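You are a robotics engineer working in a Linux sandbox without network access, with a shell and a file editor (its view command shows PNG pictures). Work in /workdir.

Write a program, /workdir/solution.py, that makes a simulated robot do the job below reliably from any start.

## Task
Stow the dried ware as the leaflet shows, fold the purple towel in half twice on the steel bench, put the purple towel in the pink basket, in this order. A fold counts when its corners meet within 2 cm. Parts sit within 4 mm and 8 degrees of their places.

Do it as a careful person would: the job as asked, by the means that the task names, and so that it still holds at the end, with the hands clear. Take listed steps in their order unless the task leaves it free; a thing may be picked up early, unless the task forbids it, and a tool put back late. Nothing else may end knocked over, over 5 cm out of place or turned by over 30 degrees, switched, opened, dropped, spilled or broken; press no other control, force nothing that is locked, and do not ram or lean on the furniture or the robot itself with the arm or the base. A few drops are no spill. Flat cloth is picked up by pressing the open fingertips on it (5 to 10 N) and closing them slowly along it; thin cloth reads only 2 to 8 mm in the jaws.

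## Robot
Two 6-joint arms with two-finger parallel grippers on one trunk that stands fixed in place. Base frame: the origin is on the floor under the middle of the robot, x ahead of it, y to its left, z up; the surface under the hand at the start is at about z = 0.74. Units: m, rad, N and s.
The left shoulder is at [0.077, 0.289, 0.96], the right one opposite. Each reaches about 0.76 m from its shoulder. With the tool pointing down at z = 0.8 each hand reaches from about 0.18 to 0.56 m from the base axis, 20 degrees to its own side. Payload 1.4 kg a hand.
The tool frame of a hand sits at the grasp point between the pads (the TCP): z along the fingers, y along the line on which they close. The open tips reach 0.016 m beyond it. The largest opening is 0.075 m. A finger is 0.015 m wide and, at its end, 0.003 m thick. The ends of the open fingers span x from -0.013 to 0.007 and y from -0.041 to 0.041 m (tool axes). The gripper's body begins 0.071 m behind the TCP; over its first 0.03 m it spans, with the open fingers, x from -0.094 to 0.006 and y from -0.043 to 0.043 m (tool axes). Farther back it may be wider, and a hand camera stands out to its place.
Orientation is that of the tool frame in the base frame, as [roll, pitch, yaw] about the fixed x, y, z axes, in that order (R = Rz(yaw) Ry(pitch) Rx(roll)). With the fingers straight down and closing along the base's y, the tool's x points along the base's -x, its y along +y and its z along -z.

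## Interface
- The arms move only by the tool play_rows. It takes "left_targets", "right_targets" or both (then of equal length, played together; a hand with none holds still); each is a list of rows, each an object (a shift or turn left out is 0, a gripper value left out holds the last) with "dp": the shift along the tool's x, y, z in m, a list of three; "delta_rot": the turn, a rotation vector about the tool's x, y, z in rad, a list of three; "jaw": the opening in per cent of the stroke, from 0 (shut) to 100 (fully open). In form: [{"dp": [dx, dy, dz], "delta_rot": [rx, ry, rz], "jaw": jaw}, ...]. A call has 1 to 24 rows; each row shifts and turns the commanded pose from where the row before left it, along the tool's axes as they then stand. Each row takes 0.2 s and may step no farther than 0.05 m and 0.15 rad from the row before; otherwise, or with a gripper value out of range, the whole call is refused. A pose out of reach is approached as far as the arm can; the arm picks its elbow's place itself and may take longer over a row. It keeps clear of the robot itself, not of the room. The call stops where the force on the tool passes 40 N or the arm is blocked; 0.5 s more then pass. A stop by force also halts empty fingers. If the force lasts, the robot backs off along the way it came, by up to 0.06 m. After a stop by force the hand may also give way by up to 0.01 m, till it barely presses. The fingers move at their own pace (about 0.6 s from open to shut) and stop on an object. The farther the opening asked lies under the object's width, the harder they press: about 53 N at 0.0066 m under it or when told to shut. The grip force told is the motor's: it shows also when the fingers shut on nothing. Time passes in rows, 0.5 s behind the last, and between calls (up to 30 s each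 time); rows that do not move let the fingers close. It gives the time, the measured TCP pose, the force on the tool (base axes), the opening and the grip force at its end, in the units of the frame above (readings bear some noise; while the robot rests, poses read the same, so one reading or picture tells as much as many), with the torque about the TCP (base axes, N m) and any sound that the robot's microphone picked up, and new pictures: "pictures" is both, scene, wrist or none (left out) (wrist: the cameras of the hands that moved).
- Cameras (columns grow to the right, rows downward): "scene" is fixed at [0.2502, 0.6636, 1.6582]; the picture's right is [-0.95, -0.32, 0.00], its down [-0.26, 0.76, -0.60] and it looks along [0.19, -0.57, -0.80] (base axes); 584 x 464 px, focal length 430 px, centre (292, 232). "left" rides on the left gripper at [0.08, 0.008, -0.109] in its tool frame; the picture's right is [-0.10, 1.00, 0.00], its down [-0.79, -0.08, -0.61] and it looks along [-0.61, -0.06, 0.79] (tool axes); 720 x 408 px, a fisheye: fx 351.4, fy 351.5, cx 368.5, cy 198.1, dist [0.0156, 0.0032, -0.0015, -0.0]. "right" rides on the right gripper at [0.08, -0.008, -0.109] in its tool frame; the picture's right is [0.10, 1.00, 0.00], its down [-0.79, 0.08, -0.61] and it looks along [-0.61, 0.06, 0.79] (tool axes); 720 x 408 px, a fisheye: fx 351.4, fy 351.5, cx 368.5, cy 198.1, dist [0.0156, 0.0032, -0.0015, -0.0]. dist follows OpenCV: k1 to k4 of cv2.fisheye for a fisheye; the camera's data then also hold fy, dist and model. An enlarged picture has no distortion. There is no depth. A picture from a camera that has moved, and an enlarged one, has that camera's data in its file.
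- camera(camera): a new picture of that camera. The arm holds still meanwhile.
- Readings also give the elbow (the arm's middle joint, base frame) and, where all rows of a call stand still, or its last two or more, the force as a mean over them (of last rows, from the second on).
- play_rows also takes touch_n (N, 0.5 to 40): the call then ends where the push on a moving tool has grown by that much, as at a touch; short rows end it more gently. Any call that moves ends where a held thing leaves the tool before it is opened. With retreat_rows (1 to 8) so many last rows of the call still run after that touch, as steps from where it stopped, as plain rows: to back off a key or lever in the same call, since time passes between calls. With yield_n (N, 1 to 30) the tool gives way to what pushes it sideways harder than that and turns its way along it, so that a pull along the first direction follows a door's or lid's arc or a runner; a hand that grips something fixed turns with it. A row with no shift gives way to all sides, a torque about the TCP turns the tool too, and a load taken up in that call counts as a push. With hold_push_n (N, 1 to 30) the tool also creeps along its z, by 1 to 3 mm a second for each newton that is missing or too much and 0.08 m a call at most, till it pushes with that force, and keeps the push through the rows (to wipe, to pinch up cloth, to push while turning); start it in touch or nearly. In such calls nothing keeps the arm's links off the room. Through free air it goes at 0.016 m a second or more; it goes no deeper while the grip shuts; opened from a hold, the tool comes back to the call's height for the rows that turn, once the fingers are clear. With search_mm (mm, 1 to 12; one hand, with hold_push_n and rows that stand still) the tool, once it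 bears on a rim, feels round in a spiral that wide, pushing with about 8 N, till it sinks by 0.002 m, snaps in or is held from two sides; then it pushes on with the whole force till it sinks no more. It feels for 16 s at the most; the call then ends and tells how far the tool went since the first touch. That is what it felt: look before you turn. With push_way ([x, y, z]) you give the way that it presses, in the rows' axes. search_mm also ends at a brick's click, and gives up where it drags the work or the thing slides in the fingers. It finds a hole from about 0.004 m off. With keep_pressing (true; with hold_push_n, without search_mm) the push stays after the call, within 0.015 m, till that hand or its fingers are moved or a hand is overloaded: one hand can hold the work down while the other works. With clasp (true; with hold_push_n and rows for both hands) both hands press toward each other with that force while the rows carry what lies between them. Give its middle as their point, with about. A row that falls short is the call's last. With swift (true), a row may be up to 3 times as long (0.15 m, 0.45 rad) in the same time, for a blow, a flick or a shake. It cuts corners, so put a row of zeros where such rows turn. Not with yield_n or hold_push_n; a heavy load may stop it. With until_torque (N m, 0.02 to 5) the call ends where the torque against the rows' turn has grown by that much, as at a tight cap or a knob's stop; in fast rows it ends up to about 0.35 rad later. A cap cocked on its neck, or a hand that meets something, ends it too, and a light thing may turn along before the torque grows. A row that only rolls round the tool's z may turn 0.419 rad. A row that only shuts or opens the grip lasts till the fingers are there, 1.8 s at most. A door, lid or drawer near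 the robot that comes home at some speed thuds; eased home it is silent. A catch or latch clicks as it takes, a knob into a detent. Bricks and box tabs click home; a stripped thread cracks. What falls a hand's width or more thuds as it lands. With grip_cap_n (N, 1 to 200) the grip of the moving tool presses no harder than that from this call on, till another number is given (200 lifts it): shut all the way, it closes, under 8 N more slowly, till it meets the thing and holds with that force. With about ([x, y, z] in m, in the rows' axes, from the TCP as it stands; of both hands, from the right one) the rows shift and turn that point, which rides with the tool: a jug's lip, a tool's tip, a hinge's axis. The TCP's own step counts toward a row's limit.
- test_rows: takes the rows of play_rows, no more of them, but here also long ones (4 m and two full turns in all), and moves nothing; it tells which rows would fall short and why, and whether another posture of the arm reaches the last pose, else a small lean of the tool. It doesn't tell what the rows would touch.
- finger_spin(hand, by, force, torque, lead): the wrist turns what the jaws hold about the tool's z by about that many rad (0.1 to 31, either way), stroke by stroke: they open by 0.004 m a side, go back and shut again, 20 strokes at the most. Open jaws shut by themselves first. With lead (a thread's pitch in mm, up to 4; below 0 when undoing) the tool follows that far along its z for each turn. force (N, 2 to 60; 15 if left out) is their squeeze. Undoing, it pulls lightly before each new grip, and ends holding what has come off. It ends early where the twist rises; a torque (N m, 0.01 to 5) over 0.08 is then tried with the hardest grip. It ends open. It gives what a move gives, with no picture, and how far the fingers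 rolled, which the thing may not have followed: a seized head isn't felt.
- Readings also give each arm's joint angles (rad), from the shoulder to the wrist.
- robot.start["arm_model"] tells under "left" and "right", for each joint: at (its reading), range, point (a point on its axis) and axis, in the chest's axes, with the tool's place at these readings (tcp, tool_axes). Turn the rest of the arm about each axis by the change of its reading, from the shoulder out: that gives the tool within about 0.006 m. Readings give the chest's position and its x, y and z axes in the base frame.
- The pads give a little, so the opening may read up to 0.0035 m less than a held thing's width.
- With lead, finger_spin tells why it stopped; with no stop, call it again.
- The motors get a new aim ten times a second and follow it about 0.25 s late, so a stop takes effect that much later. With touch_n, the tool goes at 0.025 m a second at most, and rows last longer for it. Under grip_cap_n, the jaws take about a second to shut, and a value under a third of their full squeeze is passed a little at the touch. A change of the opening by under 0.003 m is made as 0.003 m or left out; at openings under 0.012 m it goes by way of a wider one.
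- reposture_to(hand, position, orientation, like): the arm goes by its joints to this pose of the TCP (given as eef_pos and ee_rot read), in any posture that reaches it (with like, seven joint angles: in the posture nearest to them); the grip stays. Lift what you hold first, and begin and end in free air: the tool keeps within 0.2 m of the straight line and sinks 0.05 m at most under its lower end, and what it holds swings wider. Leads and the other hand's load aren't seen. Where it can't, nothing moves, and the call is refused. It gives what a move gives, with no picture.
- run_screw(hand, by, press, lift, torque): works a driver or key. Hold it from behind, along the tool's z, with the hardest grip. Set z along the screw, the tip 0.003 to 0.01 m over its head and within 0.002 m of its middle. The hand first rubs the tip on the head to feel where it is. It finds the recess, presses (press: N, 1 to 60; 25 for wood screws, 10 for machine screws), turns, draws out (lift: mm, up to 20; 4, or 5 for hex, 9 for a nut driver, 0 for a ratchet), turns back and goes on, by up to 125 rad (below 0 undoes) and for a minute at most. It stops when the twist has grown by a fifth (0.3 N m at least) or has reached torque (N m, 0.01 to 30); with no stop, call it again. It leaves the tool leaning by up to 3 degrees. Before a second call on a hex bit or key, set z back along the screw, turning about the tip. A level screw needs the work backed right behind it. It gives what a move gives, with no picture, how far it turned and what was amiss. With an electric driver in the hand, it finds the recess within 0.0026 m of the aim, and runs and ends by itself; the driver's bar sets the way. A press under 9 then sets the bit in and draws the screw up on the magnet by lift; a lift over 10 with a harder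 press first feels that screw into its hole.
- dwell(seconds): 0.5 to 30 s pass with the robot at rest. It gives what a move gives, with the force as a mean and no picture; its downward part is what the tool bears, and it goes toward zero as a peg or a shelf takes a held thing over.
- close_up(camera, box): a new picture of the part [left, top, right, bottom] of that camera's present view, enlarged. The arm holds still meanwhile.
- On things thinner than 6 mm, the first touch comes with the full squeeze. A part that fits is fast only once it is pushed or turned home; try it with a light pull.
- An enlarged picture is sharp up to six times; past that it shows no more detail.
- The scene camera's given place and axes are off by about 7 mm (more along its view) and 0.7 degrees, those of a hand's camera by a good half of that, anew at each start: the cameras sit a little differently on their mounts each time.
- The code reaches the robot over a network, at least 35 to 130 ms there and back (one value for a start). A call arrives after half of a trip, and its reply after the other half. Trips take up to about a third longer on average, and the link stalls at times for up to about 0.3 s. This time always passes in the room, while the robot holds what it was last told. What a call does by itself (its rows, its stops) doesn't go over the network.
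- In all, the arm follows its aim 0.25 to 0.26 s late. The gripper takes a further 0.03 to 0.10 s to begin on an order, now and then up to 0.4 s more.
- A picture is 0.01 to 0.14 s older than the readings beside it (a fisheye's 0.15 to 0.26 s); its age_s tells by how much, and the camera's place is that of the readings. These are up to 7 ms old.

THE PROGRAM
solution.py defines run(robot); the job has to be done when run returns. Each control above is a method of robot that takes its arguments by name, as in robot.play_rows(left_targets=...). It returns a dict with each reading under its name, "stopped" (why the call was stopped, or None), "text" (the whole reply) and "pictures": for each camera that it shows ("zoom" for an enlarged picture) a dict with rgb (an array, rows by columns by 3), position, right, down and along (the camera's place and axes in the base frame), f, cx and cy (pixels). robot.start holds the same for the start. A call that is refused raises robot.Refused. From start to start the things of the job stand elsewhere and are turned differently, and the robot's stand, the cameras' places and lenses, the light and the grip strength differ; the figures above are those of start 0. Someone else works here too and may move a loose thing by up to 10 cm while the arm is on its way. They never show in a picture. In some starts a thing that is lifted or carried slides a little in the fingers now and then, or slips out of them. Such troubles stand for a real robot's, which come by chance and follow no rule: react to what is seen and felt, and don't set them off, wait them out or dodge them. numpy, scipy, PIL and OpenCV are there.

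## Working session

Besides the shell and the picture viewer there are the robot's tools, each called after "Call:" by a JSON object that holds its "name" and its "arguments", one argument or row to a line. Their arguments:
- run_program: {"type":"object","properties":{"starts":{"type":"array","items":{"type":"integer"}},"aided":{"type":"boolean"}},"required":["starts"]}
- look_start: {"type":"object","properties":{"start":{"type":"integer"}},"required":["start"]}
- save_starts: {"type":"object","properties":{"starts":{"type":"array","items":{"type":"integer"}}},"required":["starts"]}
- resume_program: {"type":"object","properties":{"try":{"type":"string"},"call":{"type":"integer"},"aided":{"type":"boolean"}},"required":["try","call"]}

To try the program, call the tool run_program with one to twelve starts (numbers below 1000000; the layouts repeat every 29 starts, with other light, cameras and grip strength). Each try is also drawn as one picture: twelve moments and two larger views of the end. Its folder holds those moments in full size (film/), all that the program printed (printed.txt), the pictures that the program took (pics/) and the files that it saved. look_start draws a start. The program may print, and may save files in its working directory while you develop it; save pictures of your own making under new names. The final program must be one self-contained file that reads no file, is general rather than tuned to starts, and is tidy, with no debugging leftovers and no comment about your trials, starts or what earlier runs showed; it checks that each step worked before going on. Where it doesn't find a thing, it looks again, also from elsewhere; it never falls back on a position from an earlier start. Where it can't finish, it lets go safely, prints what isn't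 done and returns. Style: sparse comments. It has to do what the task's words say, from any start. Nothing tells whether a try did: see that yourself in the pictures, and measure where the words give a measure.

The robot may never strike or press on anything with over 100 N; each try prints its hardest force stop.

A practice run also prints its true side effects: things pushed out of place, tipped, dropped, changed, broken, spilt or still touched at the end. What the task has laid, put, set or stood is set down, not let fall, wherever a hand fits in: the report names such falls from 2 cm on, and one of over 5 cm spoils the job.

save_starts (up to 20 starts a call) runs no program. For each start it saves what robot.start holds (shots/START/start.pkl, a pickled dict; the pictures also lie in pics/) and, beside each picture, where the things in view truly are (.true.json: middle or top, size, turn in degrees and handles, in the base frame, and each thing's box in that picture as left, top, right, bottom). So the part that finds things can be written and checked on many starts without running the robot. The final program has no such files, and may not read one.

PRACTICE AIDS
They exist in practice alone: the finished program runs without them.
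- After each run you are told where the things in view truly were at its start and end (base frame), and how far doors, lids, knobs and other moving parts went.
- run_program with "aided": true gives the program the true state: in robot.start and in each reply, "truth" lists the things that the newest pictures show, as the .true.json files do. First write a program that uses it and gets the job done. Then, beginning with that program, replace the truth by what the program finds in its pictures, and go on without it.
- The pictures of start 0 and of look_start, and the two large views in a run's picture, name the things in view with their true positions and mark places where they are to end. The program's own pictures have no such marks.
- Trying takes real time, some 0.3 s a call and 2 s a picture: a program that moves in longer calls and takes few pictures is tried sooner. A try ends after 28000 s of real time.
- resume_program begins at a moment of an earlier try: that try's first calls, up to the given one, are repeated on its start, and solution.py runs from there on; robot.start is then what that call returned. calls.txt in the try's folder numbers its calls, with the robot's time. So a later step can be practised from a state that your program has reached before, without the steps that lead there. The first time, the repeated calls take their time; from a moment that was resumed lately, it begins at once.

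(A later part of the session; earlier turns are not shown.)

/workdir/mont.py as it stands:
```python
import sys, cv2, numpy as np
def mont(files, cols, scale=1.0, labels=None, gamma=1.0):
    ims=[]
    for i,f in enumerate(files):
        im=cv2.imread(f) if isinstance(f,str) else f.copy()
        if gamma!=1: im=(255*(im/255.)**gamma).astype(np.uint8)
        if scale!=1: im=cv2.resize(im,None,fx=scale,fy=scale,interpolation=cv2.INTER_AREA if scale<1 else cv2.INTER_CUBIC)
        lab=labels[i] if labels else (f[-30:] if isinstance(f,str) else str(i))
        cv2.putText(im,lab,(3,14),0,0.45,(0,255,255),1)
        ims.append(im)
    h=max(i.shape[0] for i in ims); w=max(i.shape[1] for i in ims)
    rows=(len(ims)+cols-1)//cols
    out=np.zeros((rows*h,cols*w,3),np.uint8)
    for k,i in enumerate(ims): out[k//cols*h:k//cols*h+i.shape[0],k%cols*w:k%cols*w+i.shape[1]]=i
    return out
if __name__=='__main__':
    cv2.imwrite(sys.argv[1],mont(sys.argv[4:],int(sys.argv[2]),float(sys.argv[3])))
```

```bash
cd /workdir && cat src/c_sight.py
```

```text
# How red, green and blue change from the inside of an edge to its outside.
ANY, BRIGHTER, DARKER = vec(0, 0, 0), vec(0.33, 0.33, 0.33), vec(-0.33, -0.33, -0.33)
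INTO_BLUE, OUT_OF_BLUE = vec(-1.3, 0, 0.8), vec(1.3, 0, -0.8)


def wire(points, sense=ANY, tube=0.0):
    """Outline rows (point, tangent, sense, tube radius) along a chain of points, the inside to its left."""
    a, b = np.asarray(points[:-1], float), np.asarray(points[1:], float)
    return np.c_[(a + b) / 2, unit(b - a), np.tile(np.r_[sense, tube], (len(a), 1))]


def line(a, b, sense=ANY, tube=0.0, step=0.012):
    return wire(np.linspace(a, b, max(1, round(np.linalg.norm(np.subtract(b, a)) / step)) + 1), sense, tube)


def rod(a, b, tube, step=0.012):
    return np.r_[line(a, b, ANY, tube, step), line(b, a, ANY, tube, step)]


def circle(radius, z, sense=ANY, tube=0.0, count=48):
    a = np.linspace(0, 2 * np.pi, count + 1)
    r = radius / np.cos(np.pi / count)
    return wire(np.c_[r * np.cos(a), r * np.sin(a), np.full(len(a), z)], sense, tube)


def oblong(length, width, z, corner, sense=ANY, tube=0.0, step=0.015):
    x, y = length / 2, width / 2
    ends = [((x, corner - y), (x, y - corner)), ((x - corner, y), (corner - x, y)),
            ((-x, y - corner), (-x, corner - y)), ((corner - x, -y), (x - corner, -y))]
    return np.concatenate([line(at(a, z), at(b, z), sense, tube, step) for a, b in ends])


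def finger_outline(gap):
    rows = []
    for s in (1, -1):
        points = (FINGER + vec(0, gap / 2, 0)) * (1, s, 1)
        rows += [line(a, b, BRIGHTER, step=0.003) for a, b in zip(points[::s][:-1], points[::s][1:])]
    return np.concatenate(rows)


FINGER = np.array([[77, 168, -400], [73, 114, -260], [64, 66, -120], [64, 41, 20], [52, 25, 160], [52, 0, 160],
                   [-51, 0, 160], [-153, 0, 60], [-388, 0, -300]]) * 1e-4
FINGER_HULL = np.r_[FINGER, np.array([[8, 21, -52], [8, 24, -68], [8, 0, -72], [-60, 0, -68], [-30, 22, -68]]) * 1e-3]
PALM_HULL = np.array([[x, y, z] for x in (0.006, -0.1) for y in (-0.052, 0.052) for z in (-0.068, -0.13)])


class Kind:
    """A sort of thing: its outline about the middle of its foot, the finer one that shows from close by,
    and the discs (radius, height) by which it hides others."""

    def __init__(self, name, outline, foot=BENCH, discs=(), detail=None):
        self.name, self.outline, self.foot, self.discs = name, outline, foot, discs
        self.detail = outline if detail is None else detail
        self.radius, self.height = discs[0] if discs else (0, 0)


def basin(name, radius, height, floor):
    """A steel basin shows both sides of its rim's bead, its flange's inner edge and rings on its floor."""
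    flange = circle(radius - 0.0098, height - 0.002)
    outline = np.r_[circle(radius, height, BRIGHTER, -0.0012), circle(radius, height, DARKER, 0.0012, 24),
                    flange[::2], circle(floor, 0.0014, DARKER)]
    detail = np.r_[circle(radius, height, ANY, -0.0012), circle(radius, height, ANY, 0.0012), flange, circle(floor, 0.0014),
                   circle(1.113 * floor, 0.0052)[::2], circle(0.44 * floor, 0.0014)[::2], circle(0.531 * floor, 0.0014)[::2]]
    return Kind(name, outline, TRAY_FLOOR, ((radius + 0.001, height + 0.001), (0.75 * radius, height / 2), (floor, 0)), detail)


TRAY_FLOOR = BENCH + 0.004
BOWL = Kind("bowl", circle(0.0582, 0.0525, INTO_BLUE), TRAY_FLOOR, ((0.061, 0.053), (0.053, 0.03), (0.036, 0.008)),
            circle(0.059, 0.0525, INTO_BLUE, -0.001, 96))
SMALL_BASIN = basin("small basin", 0.0777, 0.0493, 0.0439)
LARGE_BASIN = basin("large basin", 0.0916, 0.0546, 0.0513)
RING = Kind("ring", np.r_[circle(0.0572, 0.0075, DARKER), circle(0.0615, 0.0085, BRIGHTER)])
# The stand's axes have their origin in the ring.
POSTS = [(vec(0.0735, y, 0.01), vec(0.0735, y, 0.255)) for y in (-0.102, -0.3365)]
RAIL = vec(0.0735, -0.122, 0.275), vec(0.0735, -0.316, 0.275)
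PEGS = [(vec(0.0735, y, 0.275), vec(0.015, y, 0.28)) for y in (-0.137, -0.217, -0.297)]
STAND = Kind("stand", np.concatenate([RING.outline, *[rod(a, b, 0.004, 0.02) for a, b in (*POSTS, RAIL)],
                                      line((-0.0988, 0.09, 0.003), (-0.0988, -0.34, 0.003), BRIGHTER, step=0.015)]))
TRAY = Kind("tray", oblong(0.33, 0.31, 0.006, 0.02, OUT_OF_BLUE, 0.005))
ON_BENCH, ROUND = vec(0.1, 0.1, 0.0005, 1e-5, 1e-5, 0.3), vec(0.1, 0.1, 0.0005, 1e-5, 1e-5, 1e-5)
LOOSE = vec(0.1, 0.1, 0.02, 0.06, 0.06, 1e-5)


class Thing:
    """Something seen; x is its shift and turn, in a frame (pivot, axes), from where it was first taken to be."""

    def __init__(self, kind, p, R=None, spread=ROUND, frame=None):
        self.kind, self.outline, self.landmark = kind, kind.outline, True
        self.base = np.asarray(p, float), np.eye(3) if R is None else R
        self.origin, self.axes = frame or (self.base[0], np.eye(3))
        self.x, self.mean, self.spread = np.zeros(6), np.zeros(6), spread

    @property
    def pivot(self):
        return self.origin + self.axes @ self.x[:3]

    @property
    def p(self):
        return self.pivot + turn(self.axes @ self.x[3:]) @ (self.base[0] - self.origin)

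    @property
    def R(self):
        return turn(self.axes @ self.x[3:]) @ self.base[1]

    @property
    def tilt(self):
        return np.degrees(np.arccos(min(self.R[2, 2], 1)))

    @property
    def twists(self):
        return twists(self.pivot, self.axes)

    def point(self, *local):
        return self.p + self.R @ vec(*local)


def purple(rgb):
    r, g, b = np.moveaxis(cv2.GaussianBlur(rgb, (0, 0), 1).astype(np.float32) + 4, -1, 0)
    return cv2.morphologyEx(((r > 1.2 * g) & (b > 1.5 * g) & (b > 1.1 * r)).astype(np.uint8), cv2.MORPH_OPEN, np.ones((3, 3))) > 0


def grid(*ranges):
    """All mixes of up to six ranges (half width, step) as rows of shift and turn."""
    axes = [np.arange(-round(r[0] / r[1]), round(r[0] / r[1]) + 1) * r[1] if r else [0.0] for r in ranges]
    return np.stack(np.meshgrid(*axes, *[[0.0]] * (6 - len(axes)), indexing="ij"), -1).reshape(-1, 6)


def twists(p, R=np.eye(3)):
    """Velocity at the origin and spin for shifts along, and turns about, the axes R at p."""
    return np.block([[R, np.cross(p, R.T).T], [np.zeros((3, 3)), R]])


class View(Camera):
    """A hand's picture; x is the slack in the arm's joints when it was taken."""

    SLACK = np.radians([0.12, 0.1, 0.12, 0.2, 0.15, 0.15])

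    def __init__(self, data, arm):
        super().__init__(data)
        self.arm, self.q, self.gap = arm, arm.q, arm.gap
        self.load = arm.chain.load(self.q, arm.burden)
        self.x, self.mean, self.spread = np.zeros(6), np.zeros(6), self.SLACK
        self.zoom = self.f[0] / 351
        self.grain = max(1.0, self.zoom / 2)
        self.image = cv2.GaussianBlur(self.rgb.astype(np.float32), (0, 0), 0.7 * self.grain)
        self.marks, self.maps = {}, {}
        self.update()
        self.mask()

    def update(self):
        arm = self.arm
        frames = arm.chain.frames(self.q + arm.bent(self.load, self.x))
        t, R = frames[-1]
        self.hand = p, R = arm.placed(t + R @ Chain.TCP_AT, R @ Chain.TCP_AXES)
        mp, mR = arm.camera_in_hand()
        self.p, self.R = p + R @ mp, R @ mR
        points, axes = arm.placed(np.array([t + r @ c for (t, r), c in zip(frames, Chain.AXIS_AT)]),
                                  np.array([r @ a for (_, r), a in zip(frames, arm.chain.axes)]).T)
        joints = np.r_[np.cross(points, axes.T).T, axes]
        self.twists = np.c_[joints, twists(arm.foot + arm.x[6:9])[:, :5], twists(self.p, R),
                            joints[:, 1:4] * self.load[1:4], joints]

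    def mask(self, margin=4):
        """Works out which pixels the gripper leaves clear."""
        clear = np.ones(self.rgb.shape[:2], np.uint8)
        for hull in [(FINGER_HULL + vec(0, self.gap / 2, 0)) * (1, s, 1) for s in (1, -1)] + [PALM_HULL]:
            points = np.concatenate([(hull[:, None] * t + hull * (1 - t)).reshape(-1, 3) for t in (0.25, 0.5, 1)])
            pixels = self.project(self.hand[0] + points @ self.hand[1].T).clip(-5000, 5000)
            cv2.fillConvexPoly(clear, cv2.convexHull(pixels.astype(np.int32)), 0)
        if self.dist is not None:
            rows, columns = np.indices(clear.shape)
            clear[np.hypot(columns - self.centre[0], rows - self.centre[1]) > 385] = 0
        self.room = cv2.distanceTransform(np.pad(clear, 1), cv2.DIST_L2, 3)[1:-1, 1:-1] / self.zoom - margin

    def shed(self):
        """Frees the picture; the traced edges stay."""
        self.data = self.rgb = self.image = self.room = self.maps = None

    def frame_of(self, thing):
        return self.hand if thing.kind is FINGERS else (thing.p, thing.R)

    def edges(self, thing, rows):
        """Where outline rows lie in the room, as this camera sees them."""
        p, R = self.frame_of(thing)
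        P, T = p + rows[:, :3] @ R.T, rows[:, 3:6] @ R.T
        return P + rows[:, 9:] * unit(np.cross(P - self.p, T)), T

    def hidden(self, P, things):
        out = np.zeros(len(P), bool)
        for thing in things:
            eye, local = (self.p - thing.p) @ thing.R, (P - thing.p) @ thing.R
            for radius, z in thing.kind.discs:
                t = (z - eye[2]) / np.minimum(local[:, 2] - eye[2], -1e-6)
                out |= (t > 0) & (t < 1) & (np.linalg.norm((eye + t[:, None] * (local - eye))[:, :2], axis=1) < radius + 0.003)
        return out

    def edge_map(self, sense, tolerance):
        """At half size and for 16 directions: how clear an edge of this sense lies within tolerance."""
        key = (*sense, tolerance)
        if key not in self.maps:
            small = cv2.GaussianBlur(cv2.resize(self.image, None, fx=0.5, fy=0.5, interpolation=cv2.INTER_AREA),
                                     (0, 0), 0.5 * self.grain)
            level = cv2.blur(small, (5, 5)) + 15
            slope = (cv2.Sobel(small, -1, 1, 0) + 1j * cv2.Sobel(small, -1, 0, 1)) / (8 * level)
            g = slope @ sense.astype(np.float32) if sense.any() else np.sqrt((slope ** 2).mean(-1))
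            strength = np.abs(g) ** 2 / (np.abs(g) ** 2 + 0.035 ** 2)
            size = 1 + 2 * round(tolerance * self.zoom / 2)
            disc = cv2.getStructuringElement(cv2.MORPH_ELLIPSE, (size, size))
            layers = []
            for a in np.arange(16) * np.pi / 8:
                c = np.cos(np.angle(g) - a)
                layers.append(cv2.dilate((255 * strength * (c.clip(0) if sense.any() else c) ** 12).astype(np.uint8), disc))
            self.maps[key] = np.array(layers)
        return self.maps[key]

    def tried(self, thing, rows, trials):
        """Pixels and directions of outline rows for each trial (shift, turn) of a thing."""
        P, T = self.edges(thing, rows)
        R = Rotation.from_rotvec(trials[:, 3:] @ thing.axes.T).as_matrix().transpose(0, 2, 1)
        moved = thing.pivot + trials[:, None, :3] @ thing.axes.T + (P - thing.pivot) @ R
        u = self.project(moved)
        return u, unit(self.project(moved + 1e-4 * T @ R) - u)

    def sharpness(self, thing, rows, trials):
        """For each trial: how steeply the picture changes across the outline, from 0 to 1."""
        if "slopes" not in self.maps:
            level = np.log(self.image + 15) * self.grain / 8
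            self.maps["slopes"] = cv2.Sobel(level, -1, 1, 0), cv2.Sobel(level, -1, 0, 1)
        u, t = self.tried(thing, rows, trials)
        g = sample(self.maps["slopes"][1], u) * t[..., :1] - sample(self.maps["slopes"][0], u) * t[..., 1:]
        m = np.where(rows[:, 6:9].any(1), (g * rows[:, 6:9]).sum(-1).clip(0), np.sqrt((g ** 2).mean(-1)))
        return (m / (m + 0.04)).mean(1)

    def polish(self, thing, others=(), first=1500):
        """Searches a thing's spread for the sharpest fit of its fine outline; gives how far that fit stands out."""
        chance, spread = np.random.default_rng(0), thing.spread
        for count in (first, *[250] * 9):
            rows = self.visible(thing, others, thing.kind.detail)
            if len(rows) < 0.2 * len(thing.kind.detail):
                return 0.0
            trials = np.r_[np.zeros((1, 6)), chance.normal(size=(count, 6)) * spread]
            score = np.concatenate([self.sharpness(thing, rows, part) for part in np.array_split(trials, count // 800 + 1)])
            best = (300 * score - (((thing.x + trials - thing.mean) / thing.spread) ** 2).sum(1) / 2).argmax()
            thing.x = thing.x + trials[best]
            spread = spread * (0.4 if count == first else 0.7)
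        around = chance.normal(size=(100, 6)) * (0.008, 0.008, 0.008, 0, 0, 0)
        return score[best] - np.median(self.sharpness(thing, rows, around))

    def votes(self, thing, trials, tolerance=3, most=48, least=0.4):
        """For each trial (shift, turn) of a thing: the share of its outline that lies on edges."""
        rows = thing.outline[::int(np.ceil(len(thing.outline) / most))]
        out = []
        for part in np.array_split(trials, len(trials) // 2000 + 1):
            u, t = self.tried(thing, rows, part)
            way = np.round(np.arctan2(t[..., 0], -t[..., 1]) * 8 / np.pi).astype(int) % 16
            x, y = np.moveaxis(u.clip(0, self.size - 1).astype(int), -1, 0)
            seen = self.sees(u) & ((self.room[y, x] > 0) | (thing.kind is FINGERS))
            score = np.zeros(seen.shape)
            for sense in np.unique(rows[:, 6:9], axis=0):
                k = (rows[:, 6:9] == sense).all(1)
                score[:, k] = self.edge_map(sense, tolerance)[way[:, k], y[:, k] // 2, x[:, k] // 2] / 255
            out.append((score * seen).sum(1) / np.maximum(seen.sum(1) + 0.08 * len(rows), least * len(rows)))
        return np.concatenate(out)

    def visible(self, thing, others=(), rows=None):
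        """The rows of a thing's outline that this picture can show."""
        rows = thing.outline if rows is None else rows
        P, _ = self.edges(thing, rows)
        u = self.project(P)
        seen = self.sees(u, 4)
        if thing.kind is not FINGERS:
            seen &= (sample(self.room, u) > 0) & ~self.hidden(P, [o for o in others if o is not thing])
            for radius, z in thing.kind.discs[:1]:
                eye, local = (self.p - thing.p) @ thing.R, rows[:, :3]
                cross = eye + (z - eye[2]) / np.minimum(local[:, 2:] - eye[2], -1e-6) * (local - eye)
                seen &= (local[:, 2] > z - 0.01) | (np.linalg.norm(cross[:, :2], axis=1) < radius - 0.012)
        return rows[seen]

    def profiles(self, thing, reach, others=()):
        """Edge strength across each visible outline point, at half-pixel steps out to reach."""
        rows = self.visible(thing, others)
        P, T = self.edges(thing, rows)
        u = self.project(P)
        t = unit(self.project(P + 1e-4 * T) - u)
        n = t[:, ::-1] * (-1, 1)
        half = int(np.ceil(2 * reach * self.zoom / self.grain)) + 2
        steps = np.arange(-half, half + 1) * 0.5 * self.grain
        along = vec(-2, -1, 0, 1, 2)[:, None] * self.grain
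        shades = sample(self.image, u[:, None, None] + steps[:, None, None] * n[:, None, None]
                        + along * t[:, None, None]).mean(2)
        slope = (shades[:, 2:] - shades[:, :-2]) / (ndimage.uniform_filter1d(shades, 17, axis=1)[:, 1:-1] + 15)
        sense = rows[:, None, 6:9]
        score = np.where(sense.any(-1), (slope * sense).sum(-1), np.sqrt((slope ** 2).mean(-1)))
        return rows, u, n, steps[1:-1], score

    def trace(self, thing, reach, others=()):
        """The edges found near a thing's outline, and how many were looked for."""
        rows, u, n, steps, score = self.profiles(thing, reach, others)
        a, b, c = score[:, :-2], score[:, 1:-1], score[:, 2:]
        worth = np.where((b >= a) & (b > c) & (b > 0.018), b / (np.abs(b) + 0.15), 0)
        worth = worth * np.exp(-(steps[1:-1] / (reach * self.zoom)) ** 2)
        i, k = np.arange(len(u)), worth.argmax(1)
        a, b, c, found = a[i, k], b[i, k], c[i, k], worth[i, k] > 0
        offset = steps[k + 1] + 0.25 * self.grain * (a - c) / np.minimum(a - 2 * b + c, -1e-9)
        return (rows[found], (u + offset[:, None] * n)[found], n[found]), len(rows)

    def misfit(self, thing, marks):
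        """Misfit of traced edges (fisheye pixels) and its change with the thing's motion."""
        rows, u, n = marks
        P, _ = self.edges(thing, rows)
        seen = self.project(P + np.r_[np.zeros((1, 3)), 1e-5 * np.eye(3)][:, None])
        across = ((seen - u) * n).sum(-1) / self.zoom
        g = (across[1:] - across[0]).T / 1e-5
        return across[0], np.c_[g, np.cross(P, g)]

    def normal_equations(self, thing, marks, scale):
        r, W = self.misfit(thing, marks)
        w = 1 / (1 + (r / scale) ** 2) ** 2 / (0.25 * max(scale, 1) ** 2) / (1 + len(r) / 12)
        return W.T @ (W * w[:, None]), W.T @ (r * w)

    def fit(self, thing, reaches=(8, 4, 2, 2), others=()):
        """Fits one thing to this picture; gives the share of its visible outline that agrees, and that size."""
        for reach in reaches:
            marks, count = self.trace(thing, reach, others)
            for _ in range(2):
                A, b = self.normal_equations(thing, marks, 0.6 * reach)
                T = thing.twists * thing.spread
                thing.x -= thing.spread * np.linalg.solve(T.T @ A @ T + np.eye(6),
                                                          T.T @ b + (thing.x - thing.mean) / thing.spread)
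        return self.agreement(thing, others)

    def agreement(self, thing, others=()):
        marks, count = self.trace(thing, 2, others)
        return (np.abs(self.misfit(thing, marks)[0]) < 1).sum() / max(count, 1), count / len(thing.outline)

    def spot(self, kind, around, span, spread, others=(), step=0.006, heights=None, turns=None, R=None, most=8):
        """Things of a kind within span of a place, each fitted to this picture: (agreement, thing), best first."""
        probe = Thing(kind, around, R)
        trials = grid((span, step), (span, step), heights, None, None, turns)
        places = probe.p + trials[:, :3]
        trials = trials[(np.linalg.norm(places - self.p, axis=1) < 0.75) & self.sees(self.project(places), -80 * self.zoom)]
        if not len(trials):
            return []
        score, found = self.votes(probe, trials, 4, 32), []
        for _ in range(most):
            if score.max() < 0.3:
                break
            best = trials[score.argmax()]
            thing = Thing(kind, around, R, spread)
            thing.x, thing.mean = best.copy(), best * (1, 1, 0, 0, 0, 1)
            share, seen = self.fit(thing, others=others)
            share *= min(1, seen / 0.55)
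            score[np.linalg.norm(trials[:, :2] - best[:2], axis=1) < (0.06 if share > 0.85 else 0.02)] = 0
            found.append((share, thing))
        found.sort(key=lambda f: -f[0])
        return [f for i, f in enumerate(found) if all(dist(f[1].p, g[1].p) > 0.03 for g in found[:i])]

    def align(self, things, others, doubt):
        """Turns the camera, by up to doubt (rad), till known things lie on their edges."""
        parts = []
        for thing in things:
            rows = self.visible(thing, others)
            P, T = self.edges(thing, rows)
            parts.append(np.c_[P - self.p, T, rows[:, 6:9], np.zeros(len(P))])
        rows = np.concatenate(parts + [np.zeros((0, 10))])
        if len(rows) < 20:
            return
        whole = Thing(Kind("all", rows), self.p, spread=np.r_[[0.2 * doubt] * 3, [doubt] * 3])
        trials = grid(None, None, None, *[(doubt, 0.012)] * 3)
        score = self.votes(whole, trials, 4, 120, 0.8) * (1 - 0.05 * (trials ** 2).sum(1) / doubt ** 2)
        whole.x = trials[score.argmax()].copy()
        self.fit(whole, (8, 5, 3, 2) if doubt > 0.03 else (5, 3, 2))
        self.p, self.R = self.p - whole.R.T @ whole.x[:3], whole.R.T @ self.R


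FINGERS = Kind("fingers", None)


def adjust(views, scales=(1.0, 1.0)):
    """Fits the arms' calibrations and the things' places to all traced edges at once."""
    blocks = list(dict.fromkeys([b for view in views for b in (view.arm, view, *view.marks)]))
    ends = np.cumsum([len(b.x) for b in blocks])
    index = {b: np.arange(end - len(b.x), end) for b, end in zip(blocks, ends)}
    for scale in scales:
        H = np.eye(ends[-1])
        g = np.concatenate([(b.x - b.mean) / b.spread for b in blocks])
        for view in views:
            view.update()
            for thing, marks in view.marks.items():
                A, b = view.normal_equations(thing, marks, scale)
                T = np.c_[-view.twists, thing.twists] * np.r_[view.arm.spread, view.spread, thing.spread]
                if thing.kind is FINGERS:
                    T[:, :11] = T[:, 17:] = 0
                i = np.r_[index[view.arm], index[view], index[thing]]
                H[np.ix_(i, i)] += T.T @ A @ T
                g[i] += T.T @ b
        step = np.linalg.solve(H, g)
        for b in blocks:
            b.x = b.x - b.spread * step[index[b]]
    for view in views:
        view.update()
```

```bash
cd /workdir && cat src/d_room.py src/dev.py off.py mk.sh
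```

```text
WARE = {BOWL: BOWLS, LARGE_BASIN: 1, SMALL_BASIN: 1}
SURE = {BOWL: 0.62, SMALL_BASIN: 0.42, LARGE_BASIN: 0.42}
CLEAR = {BOWL: 0.47, SMALL_BASIN: 0.21, LARGE_BASIN: 0.21}
STANDING, ASKEW = vec(0.004, 0.004, 0.001, 0.015, 0.015, 1e-5), vec(0.004, 0.004, 0.005, 0.08, 0.08, 1e-5)


def hand_points(p, R, gap):
    """Points on a hand's outside: those of the fingers, and those of its body and camera."""
    finger = np.array([[0, 3, 16], [6, 7, -12], [-22, 5, -12], [8, 17, -40], [-38, 12, -40], [8, 24, -68], [-50, 22, -68]]) * 1e-3
    body = [(x, y, z) for x in (0.006, -0.045, -0.094) for y in (-0.05, 0, 0.05) for z in (-0.07, -0.11)]
    body += [(x, y, z) for x in (0.05, 0.098) for y in (-0.024, 0.024) for z in (-0.095, -0.135)]
    body += [(x, y, z) for x in (-0.005, -0.085) for y in (-0.04, 0.04) for z in (-0.17, -0.24)]
    fingers = np.concatenate([(finger + vec(0, gap / 2, 0)) * (1, s, 1) for s in (1, -1)])
    return p + fingers @ R.T, p + np.array(body) @ R.T


class Room:
    """What the cameras have shown: things that stand still serve as landmarks for the arms' calibration."""

    def __init__(self, body):
        self.body, self.robot = body, body.robot
        self.views, self.things = [], []
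        self.fixed, self.stand, self.left_bound = 0, None, np.inf
        self.cloth = np.zeros((0, 2))

    def all_of(self, kind):
        return [t for t in self.things if t.kind is kind]

    def snap(self, arm):
        return View(self.robot.camera(camera=arm.side)["pictures"][arm.side], arm)

    def mark(self, view, reach, others=()):
        others = [*self.things, *others]
        for thing in self.things:
            view.marks.pop(thing, None)
            if thing.landmark and np.linalg.norm(thing.p - view.p) < 0.8:
                marks, count = view.trace(thing, reach, others)
                close = (np.abs(view.misfit(thing, marks)[0]) < 0.5 * reach).sum()
                if close >= max(8, 0.45 * count):
                    view.marks[thing] = marks

    def take_in(self, view, doubt=0.02, others=()):
        """Adds a picture: finds where it was taken from, and improves the calibration by it."""
        view.align([t for t in self.things if t.landmark and np.linalg.norm(t.p - view.p) < 0.8], [*self.things, *others], doubt)
        self.mark(view, 3, others)
        for old in self.views[:-3] if self.fixed else ():
            old.shed()
        self.views = self.views[:self.fixed] + self.views[self.fixed:][-30:] + [view]
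        adjust(self.views, (30, 10, 3, 1) if doubt > 0.03 else (6, 2))
        self.mark(view, 2, others)
        adjust(self.views, (1,))
        view.arm.slack = view.x
        return view

    def look(self, arm, others=()):
        return self.take_in(self.snap(arm), others=others)

    def locate(self, view, kind, around, span=0.14):
        """A vessel that is not on the list, at or near a place, as this picture shows it; or None."""
        seen = Thing(kind, around, spread=STANDING)
        if view.polish(seen, self.things) > CLEAR[kind] and seen.tilt < 3.5 and self.free(seen.p, 0.09):
            return seen
        for _, guess in view.spot(kind, at(around, BENCH + 0.01), span, LOOSE, self.things, heights=(0.01, 0.01), most=5):
            seen = Thing(kind, guess.p, guess.R, ASKEW)
            if self.free(seen.p, 0.09) and view.polish(seen, self.things) > CLEAR[kind]:
                return seen
        return None

    def ground(self, p, radius):
        """The height of the flat support under a disc; None if the disc lies over an edge or the towel."""
        if len(self.cloth) and np.linalg.norm(self.cloth - p[:2], axis=1).min() < radius + 0.015:
            return None
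        plates = [(t, vec(0, 0, 0), vec(0.17, 0.16), TRAY_FLOOR) for t in self.all_of(TRAY)]
        for thing, middle, half, z in [*plates, (self.stand, vec(0, -0.1245, 0), vec(0.098, 0.2225), BENCH + 0.005)]:
            beyond = (np.abs((p - thing.p) @ thing.R - middle)[:2] - half).max()
            if beyond < radius + 0.004:
                return z if beyond < -radius - 0.012 else None
        return BENCH

    def clearance(self, points, skip=()):
        """About how far the nearest of these points stays from the bench and what stands on it."""
        gaps = [points[:, 2] - BENCH - 0.008, np.maximum(points[:, 0] - 0.11, np.abs(points[:, 1]) - 0.24),
                self.left_bound - points[:, 1]]
        for thing in self.things:
            if thing.kind.discs and thing not in skip:
                gaps.append(np.maximum(np.linalg.norm((points - thing.p)[:, :2], axis=1) - thing.kind.radius,
                                       points[:, 2] - thing.p[2] - thing.kind.height))
        local = (points - self.stand.p) @ self.stand.R
        for a, b in (*POSTS, RAIL, *PEGS):
            t = ((local - a) @ (b - a) / ((b - a) @ (b - a))).clip(0, 1)
            gaps.append(np.linalg.norm(local - a - t[:, None] * (b - a), axis=1) - 0.015)
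        return np.min(gaps)

    def find_fingers(self, view):
        """The fingers' outline tells how the camera sits on its mount."""
        arm, fingers = view.arm, Thing(FINGERS, np.zeros(3))
        fingers.outline = finger_outline(view.gap)
        if not any(v.arm is arm for v in self.views):
            trials = grid(*[(0.0135, 0.0015)] * 3)
            arm.x[11:14] -= trials[view.votes(fingers, trials, 2).argmax(), :3] @ view.hand[1]
            view.update()
        view.marks[fingers] = view.trace(fingers, 3)[0]
        view.mask()

    def explore(self, view):
        """Takes in a picture of an arm that is not calibrated yet, and the bowls that it shows."""
        count = sum(v.arm is view.arm and len(v.marks) > 1 for v in self.views)
        self.find_fingers(view)
        if count:
            self.take_in(view, (0.08, 0.06, 0.045)[min(count, 3) - 1])
        else:
            self.views.append(view)
        if len(self.all_of(BOWL)) < BOWLS or not count:
            for share, seen in view.spot(BOWL, at(view.p + 0.25 * view.R[:, 2], TRAY_FLOOR), 0.35, LOOSE, self.things,
                                         step=0.008, heights=(0.02, 0.02)):
                if share > 0.87 and np.linalg.norm(seen.p - view.p) < 0.5 and self.free(seen.p, 0.11):
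                    self.things.append(Thing(BOWL, at(seen.p, TRAY_FLOOR)))
                    view.marks[self.things[-1]] = view.trace(seen, 2, self.things)[0]
            adjust(self.views, (30, 10, 3, 1))
        view.maps = {}
        return [t for t in view.marks if t.kind is BOWL]

    def free(self, places, room):
        out = np.ones(np.shape(places)[:-1], bool)
        for thing in self.things:
            if thing.kind.discs:
                out &= np.linalg.norm((places - thing.p)[..., :2], axis=-1) > room
        return out

    def vote(self, views, kind, around, span, step=0.006, turns=None, R=None, room=0.0):
        """The best place for a thing by several pictures, fitted to them; with its agreement."""
        thing = Thing(kind, at(around, kind.foot), R, ROUND if turns is None else ON_BENCH)
        trials = grid((span[0], step), (span[1], step), None, None, None, turns)
        trials = trials[self.free(thing.p + trials[:, :3], room)]
        places, score = thing.p + trials[:, :3], np.zeros(len(trials))
        for view in views:
            near = np.linalg.norm(places - view.p, axis=1) < 0.6
            near &= view.sees(view.project(places), -1000 * np.abs(kind.outline[:, :2]).max())
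            if near.any():
                score[near] += np.maximum(view.votes(thing, trials[near], 4, 32) - 0.25, 0)
        best = 0.0, np.zeros(6)
        for _ in range(3):
            thing.x = thing.mean = trials[score.argmax()]
            score[np.linalg.norm(trials[:, :2] - thing.x[:2], axis=1) < 2.5 * step] = 0
            best = max(best, (self.refit(views, thing), thing.x), key=lambda f: f[0])
        share, thing.x = best
        thing.mean = thing.x * (1, 1, 0, 0, 0, 1)
        return thing, share

    def refit(self, views, thing, reaches=(10, 6, 3, 2)):
        """Fits one thing to several pictures; gives the share of its visible outline that agrees."""
        views = [v for v in views if np.linalg.norm(thing.p - v.p) < 0.6]
        for reach in reaches:
            traced = [(v, v.trace(thing, reach, self.things)[0]) for v in views]
            for _ in range(2):
                sums = [v.normal_equations(thing, marks, 0.6 * reach) for v, marks in traced]
                A, b = sum(s[0] for s in sums) + np.zeros((6, 6)), sum(s[1] for s in sums) + np.zeros(6)
                T = thing.twists * thing.spread
                thing.x = thing.x - thing.spread * np.linalg.solve(
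                    T.T @ A @ T + np.eye(6), T.T @ b + (thing.x - thing.mean) / thing.spread)
        return self.agreement(views, thing)

    def agreement(self, views, thing):
        shares = np.array([v.agreement(thing, self.things) for v in views if np.linalg.norm(thing.p - v.p) < 0.6] + [(0, 0.1)])
        return shares[:, 0] @ shares[:, 1] / max(shares[:, 1].sum(), 0.6)

    def forget(self, thing):
        self.things.remove(thing)
        for view in self.views:
            view.marks.pop(thing, None)

    def take_stock(self):
        """Drops what was wrongly taken for a bowl, and seeks missing ware in the pictures so far."""
        for bowl in self.all_of(BOWL):
            if self.agreement(self.views, bowl) < 0.45:
                self.forget(bowl)
        for kind, count in WARE.items():
            while len(self.all_of(kind)) < count and self.seek(kind, (0.4, -0.1), (0.26, 0.66), SURE[kind], room=0.115):
                pass
        return all(len(self.all_of(kind)) >= count for kind, count in WARE.items())

    def settle(self):
        for reach in (3, 2):
            for view in self.views:
                self.mark(view, reach)
            adjust(self.views, (reach / 2,) * 2)

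    def vantage(self, arm, target, R, distance=0.3, above=20):
        """A hand's pose from which its camera sees the target just over the fingertips."""
        ray = vec(-np.sin(np.radians(38 - above)), 0, np.cos(np.radians(38 - above)))
        return target - R @ (arm.mount[0] + distance * ray), R

    def seek(self, kind, around, span, least, views=None, **search):
        """Adds a thing if the pictures so far show it clearly."""
        thing, share = self.vote(views or self.views, kind, around, span, **search)
        if share < least:
            return None
        self.things.append(thing)
        self.settle()
        return thing

    def ware_middle(self, arm):
        places = [t.p for t in self.things if t.kind.discs and t.p[1] * arm.sign > 0]
        return at(np.mean(places, axis=0), BENCH + 0.04) if places else None

    def tour(self, poses):
        self.body.move({arm: [pose] for arm, pose in poses.items()}, rest=3, jaw=OPEN)
        for arm in poses:
            self.explore(self.snap(arm))

    def survey(self):
        """Finds the ware, the trays and the stand, and calibrates both arms on them."""
        left, right = arms = self.body.arms
        for places in (((0.25, 0.24), (0.22, -0.46)), ((0.3, 0.33), (0.2, -0.58)), ((0.3, 0.15), (0.3, -0.35))):
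            poses = {arm: (at(p, 0.98), tool()) for arm, p in zip(arms, places) if self.ware_middle(arm) is None}
            if poses:
                self.tour(poses)
        if any(self.ware_middle(arm) is None for arm in arms):
            raise GiveUp("no bowls were found")
        for tilt, roll, distance in ((22, -75, 0.29), (8, 35, 0.33), (20, -20, 0.3)):
            middles = {arm: self.ware_middle(arm) for arm in arms}
            self.tour({arm: self.vantage(arm, p, tool(arm.azimuth(p), tilt, roll * arm.sign), distance)
                       for arm, p in middles.items()})
            self.take_stock()
        for arm in arms:
            self.seek(TRAY, self.ware_middle(arm), (0.12, 0.12), 0.6, [v for v in self.views if v.arm is arm],
                      step=0.008, turns=(0.2, 0.05))
        middle = (self.ware_middle(left)[1] + self.ware_middle(right)[1]) / 2
        self.tour({arm: (vec(0.37, middle + 0.17 * arm.sign, 0.96), tool(-20 * arm.sign, 15)) for arm in arms})
        ring, share = self.vote(self.views[-4:], RING, (0.6, middle), (0.15, 0.3), room=0.12)
        if share < 0.5:
            raise GiveUp("the stand was not found")
        self.stand = self.seek(STAND, ring.p, (0.003, 0.003), 0.3, step=0.003, turns=(0.3, 0.01))
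        self.fixed = len(self.views)
        self.left_bound = max(t.p[1] for t in self.all_of(BOWL)) + 0.095
        cloth = np.concatenate([v.on_level(np.argwhere(purple(v.rgb)[::4, ::4])[:, ::-1] * 4, BENCH + 0.01)[:, :2]
                                for v in self.views[-2:]])
        self.cloth = cloth[np.linalg.norm(cloth - np.median(cloth, axis=0), axis=1) < 0.22] if len(cloth) else cloth

import pickle, os, time
np.set_printoptions(precision=4,suppress=True,linewidth=200)
LOGF=open('log.txt','w')
def log(*a):
    print(*a,file=LOGF,flush=True)
def state(b,tag='',arms=None):
    for a in arms or b.arms:
        p,R=a.pose; g=a.goal()
        log('%6.1f'%b.reply['time_s'],tag,a.side[0],p,'err',np.round((p-g[0])*1000,1),np.round(np.degrees(turn_of(R@g[1].T)),1),'F',a.force,'gap',a.gap,b.reply[a.side+'_grip_force'],b.reply['stopped'] or '')
def things(rep,name): return [t for t in rep.get('truth',[]) if name in t['name']]
class Tape:
    "records every call, so that a run can be replayed offline"
    def __init__(s,robot): s.r=robot; s.start=robot.start; s.calls=[]; s.Refused=robot.Refused; s.truth={}
    def __getattr__(s,name):
        def f(**k):
            r=getattr(s.r,name)(**k); s.calls.append((name,k,dict(r,pictures={c:dict(p,rgb=None) for c,p in r.get('pictures',{}).items()}))); s.last=r
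            if r.get('stopped'): log('   STOP',name,r['stopped'])
            return r
        return f
    def save(s): pickle.dump((s.start,s.calls),open('tape.pkl','wb'))
def szoom(robot,P,w):
    c=Camera(robot.start['pictures']['scene'])
    u,v=c.project(P); w=w*c.f[0]/np.linalg.norm(P-c.p); h=w*464/584
    u=np.clip(u,w/2,584-w/2); v=np.clip(v,h/2,464-h/2)
    return robot.close_up(camera='scene',box=[int(u-w/2),int(v-h/2),int(u+w/2),int(v+h/2)])
def wzoom(room,view,P,w):
    u,v=view.project(P); h=min(w,400); u=np.clip(u,w/2,720-w/2); v=np.clip(v,h/2,408-h/2)
    return View(room.robot.close_up(camera=view.arm.side,box=[int(u-w/2),int(v-h/2),int(u+w/2),int(v+h/2)])['pictures']['zoom'],view.arm)
def report(room):
    for a in room.body.arms:
        log(a.side,'off',np.degrees(a.x[:6]).round(2),'foot',(a.x[6:9]*1e3).round(1),np.degrees(a.x[9:11]).round(2),'mount',(a.x[11:14]*1e3).round(1),np.degrees(a.x[14:17]).round(2),'sag',np.degrees(a.x[17:]).round(2))
    log(' '.join(v.arm.side[0]+':'+''.join(t.kind.name[0] for t in v.marks) for v in room.views))
    log([(t.kind.name,*np.round(t.p[:2]*1e3).astype(int).tolist()) for t in room.things])
STANDXY=[]
def tr(rep,kind,near):
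    for t in things(rep,'stand'): STANDXY[:]=[vec(*t['centre'][:2],.74)+(0,.1247,0)]
    T=things(rep,{'bowl':'bowl','small basin':'small nest','large basin':'large nest'}[kind.name])
    if T and STANDXY:
        T=sorted(T,key=lambda t:np.linalg.norm(vec(*t['centre'])-near-(0,0,.2)) if dist(t['centre'],near)<.12 else 9)[:1]
        log('   TRUE',[(np.round((vec(*t['centre'])-STANDXY[0])*1e3,1).tolist(),t['tilt']) for t in T])

def tru(rep,last=2):
    for t in things(rep,'stand'): STANDXY[:]=[vec(*t['centre'][:2],.74)+(0,.1247,0)]
    T=[t for t in rep.get('truth',[]) if ('bowl' in t['name'] or 'basin' in t['name']) and STANDXY and dist(t['centre'],STANDXY[0])<.03]
    T.sort(key=lambda t:t['centre'][2]+(-.02 if 'large' in t['name'] else -.01 if 'small' in t['name'] else 0))
    return ' '.join('%s(%.0f %.0f %.0f|%d)'%(t['name'][0].upper(),*((vec(*t['centre'])-STANDXY[0])*1e3-(0,0,t['size'][2]*500)),t['tilt']) for t in T[-last:])
def checkpoint(name,robot,obj):
    room=obj if isinstance(obj,Room) else obj.room; r=room.robot
    room.robot=room.body.robot=room.body.left.robot=room.body.right.robot=None
    for v in room.views: v.shed()
    import types,sys
    class P(pickle.Pickler):
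        def persistent_id(s,o):
            if isinstance(o,(type,Kind)):
                for k,v in G.items():
                    if v is o: return k
    P(open(name+'.ck','wb')).dump(obj); log('checkpoint',name,len(robot.calls))
    room.robot=room.body.robot=room.body.left.robot=room.body.right.robot=r
def restore(path,robot):
    class U(pickle.Unpickler):
        def persistent_load(s,k): return G[k]
    obj=U(open(path,'rb')).load(); room=obj if isinstance(obj,Room) else obj.room
    room.robot=room.body.robot=room.body.left.robot=room.body.right.robot=robot
    return obj
G=globals()
import glob
for f in sorted(glob.glob('/workdir/src/[a-h]_*.py')): exec(compile(open(f).read(),f,'exec'))
import pickle,sys,json,os,time,io
exec(open('/workdir/src/dev.py').read().replace("open('log.txt','w')","sys.stdout if os.environ.get('LOG') else io.StringIO()"))
from mont import mont
np.set_printoptions(precision=4,suppress=True,linewidth=200)
class Fake:
    def __init__(s,n): s.start=pickle.load(open(f'/workdir/shots/{n}/start.pkl','rb')) if isinstance(n,int) else n
def truth(n):
    T={}
    for f in glob.glob(f'/workdir/shots/{n%29}/**/*.true.json',recursive=True):
        t=json.load(open(f))
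        for o in (t if isinstance(t,list) else t['things']): T[(o['name'],tuple(o.get('centre',o.get('top'))))]=o
    return list(T.values())
def stand_xy(n): return vec(*[t for t in truth(n) if 'stand' in t['name']][0]['centre'][:2],0)
def true_things(n):
    S=stand_xy(n); o=[]
    for k,ps in ((BOWL,[(-245,391),(-356,492),(-356,290),(-134,492),(-134,290),(-355,-487)]),(LARGE_BASIN,[(-173,-451)]),(SMALL_BASIN,[(-330,-314)]),(TRAY,[(-245,391),(-245,-389)])):
        for p in ps: o.append(Thing(k,S+at(vec(*p)/1000,k.foot),spread=vec(4e-4,4e-4,2e-4,1e-5,1e-5,1e-5)))
    return o
def rect(cam,o,e1,e2,w,h,res,grid=0.02,gamma=0.7):
    "image of the plane o+e1*s+e2*t; s right, t down"
    s,t=np.meshgrid((np.arange(int(w/res))+.5)*res,(np.arange(int(h/res))+.5)*res)
    P=vec(*o)+s[...,None]*vec(*e1)+t[...,None]*vec(*e2); u=cam.project(P)
    im=sample(cam.rgb,u)[...,::-1]*cam.sees(u)[...,None]; im=np.ascontiguousarray((255*(im/255.)**gamma).astype(np.uint8))
    if grid:
        for a in np.arange(0,w,grid):
            for c in np.arange(0,h,grid): cv2.circle(im,(int(a/res),int(c/res)),1,(0,255,255) if abs(a/grid%5)>.01 or abs(c/grid%5)>.01 else (0,0,255),-1)
    return im
def draw(cam,P,col=(0,255,0),im=None,r=1,gamma=0.7,k=1):
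    if im is None:
        im=np.ascontiguousarray((255*(cam.rgb[...,::-1]/255.)**gamma).astype(np.uint8))
        if k!=1: im=cv2.resize(im,None,fx=k,fy=k,interpolation=cv2.INTER_CUBIC)
    U=np.atleast_2d(P); U=cam.project(U) if U.shape[-1]==3 else U
    for u in U.reshape(-1,2)*k:
        if np.all(np.abs(u)<5000): cv2.circle(im,(int((u[0]-.5)*16),int((u[1]-.5)*16)),int(r*16),col,-1,cv2.LINE_AA,4)
    return im
def show(v,things=None,k=1,r=.8):
    im=draw(v,np.zeros((0,2)),k=k)
    for t in (v.marks if things is None else things):
        draw(v,v.edges(t,t.outline)[0],(0,0,255),im,r,k=k)
        if t in v.marks: draw(v,v.marks[t][1],(0,255,0),im,r,k=k)
    return im
def old_views(start):
    "views of run 005, with the old calibration"
    out,st=pickle.load(open(f'/workdir/runs/005_start{start}/cal.pkl','rb')); b=Robot(Fake(st)); C=pickle.load(open('/workdir/cals.pkl','rb')); V=[]
    for a in b.arms: c=C[(start,a.side)]; a.x=np.r_[c[:9],0,0,c[9:]]
    for h,rep in out:
        a=getattr(b,h); cam=Camera(rep['pictures'][h]); R=cam.R@a.mount[1].T; q=a.chain.solve(cam.p-R@a.mount[0],R)[0]
        a.reply=dict(st); a.reply[h+'_joint angles']=np.insert(q,2,0); V.append(View(rep['pictures'][h],a))
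    return b,V
class Replay:
    "serves the recorded replies in order"
    def __init__(s,run): s.start,s.calls=pickle.load(open(f'/workdir/runs/{run}/tape.pkl','rb')); s.i=0; s.Refused=RuntimeError; s.run=run
    def full(s,i):
        r=s.calls[i][2]; P={}
        for c,p in r.get('pictures',{}).items():
            f=sorted(glob.glob(f'/workdir/runs/{s.run}/pics/*_{c}.png'))
            if p['rgb'] is None:
                n=sum(c in x[2].get('pictures',{}) for x in s.calls[i:]); p=dict(p,rgb=cv2.imread(f[-n])[...,::-1].copy())
            P[c]=p
        return dict(r,pictures=P)
    def __getattr__(s,name):
        def f(**k):
            while s.calls[s.i][0]!=name: s.i+=1
            s.i+=1; s.last=s.full(s.i-1); return s.last
        return f
def tape_views(run,b=None,only=None):
    r=Replay(run); b=b or Robot(r); V=[]
    for i,(name,k,rep) in enumerate(r.calls):
        if 'left_eef_pos' in rep: b.take(rep)
        if name in('camera','close_up') and k['camera']!='scene' and (not only or only(i)):
            rep=r.full(i)
            v=View(next(iter(rep['pictures'].values())),getattr(b,k['camera'])); v.truth=rep.get('truth'); v.call=i; v.reply=b.reply; V.append(v)
    return b,V
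#!/bin/bash
# dev build: core + dev helpers + e.py
cat src/[a-h]_*.py src/dev.py ${1:-e.py} > solution.py; python3 -m py_compile solution.py
```

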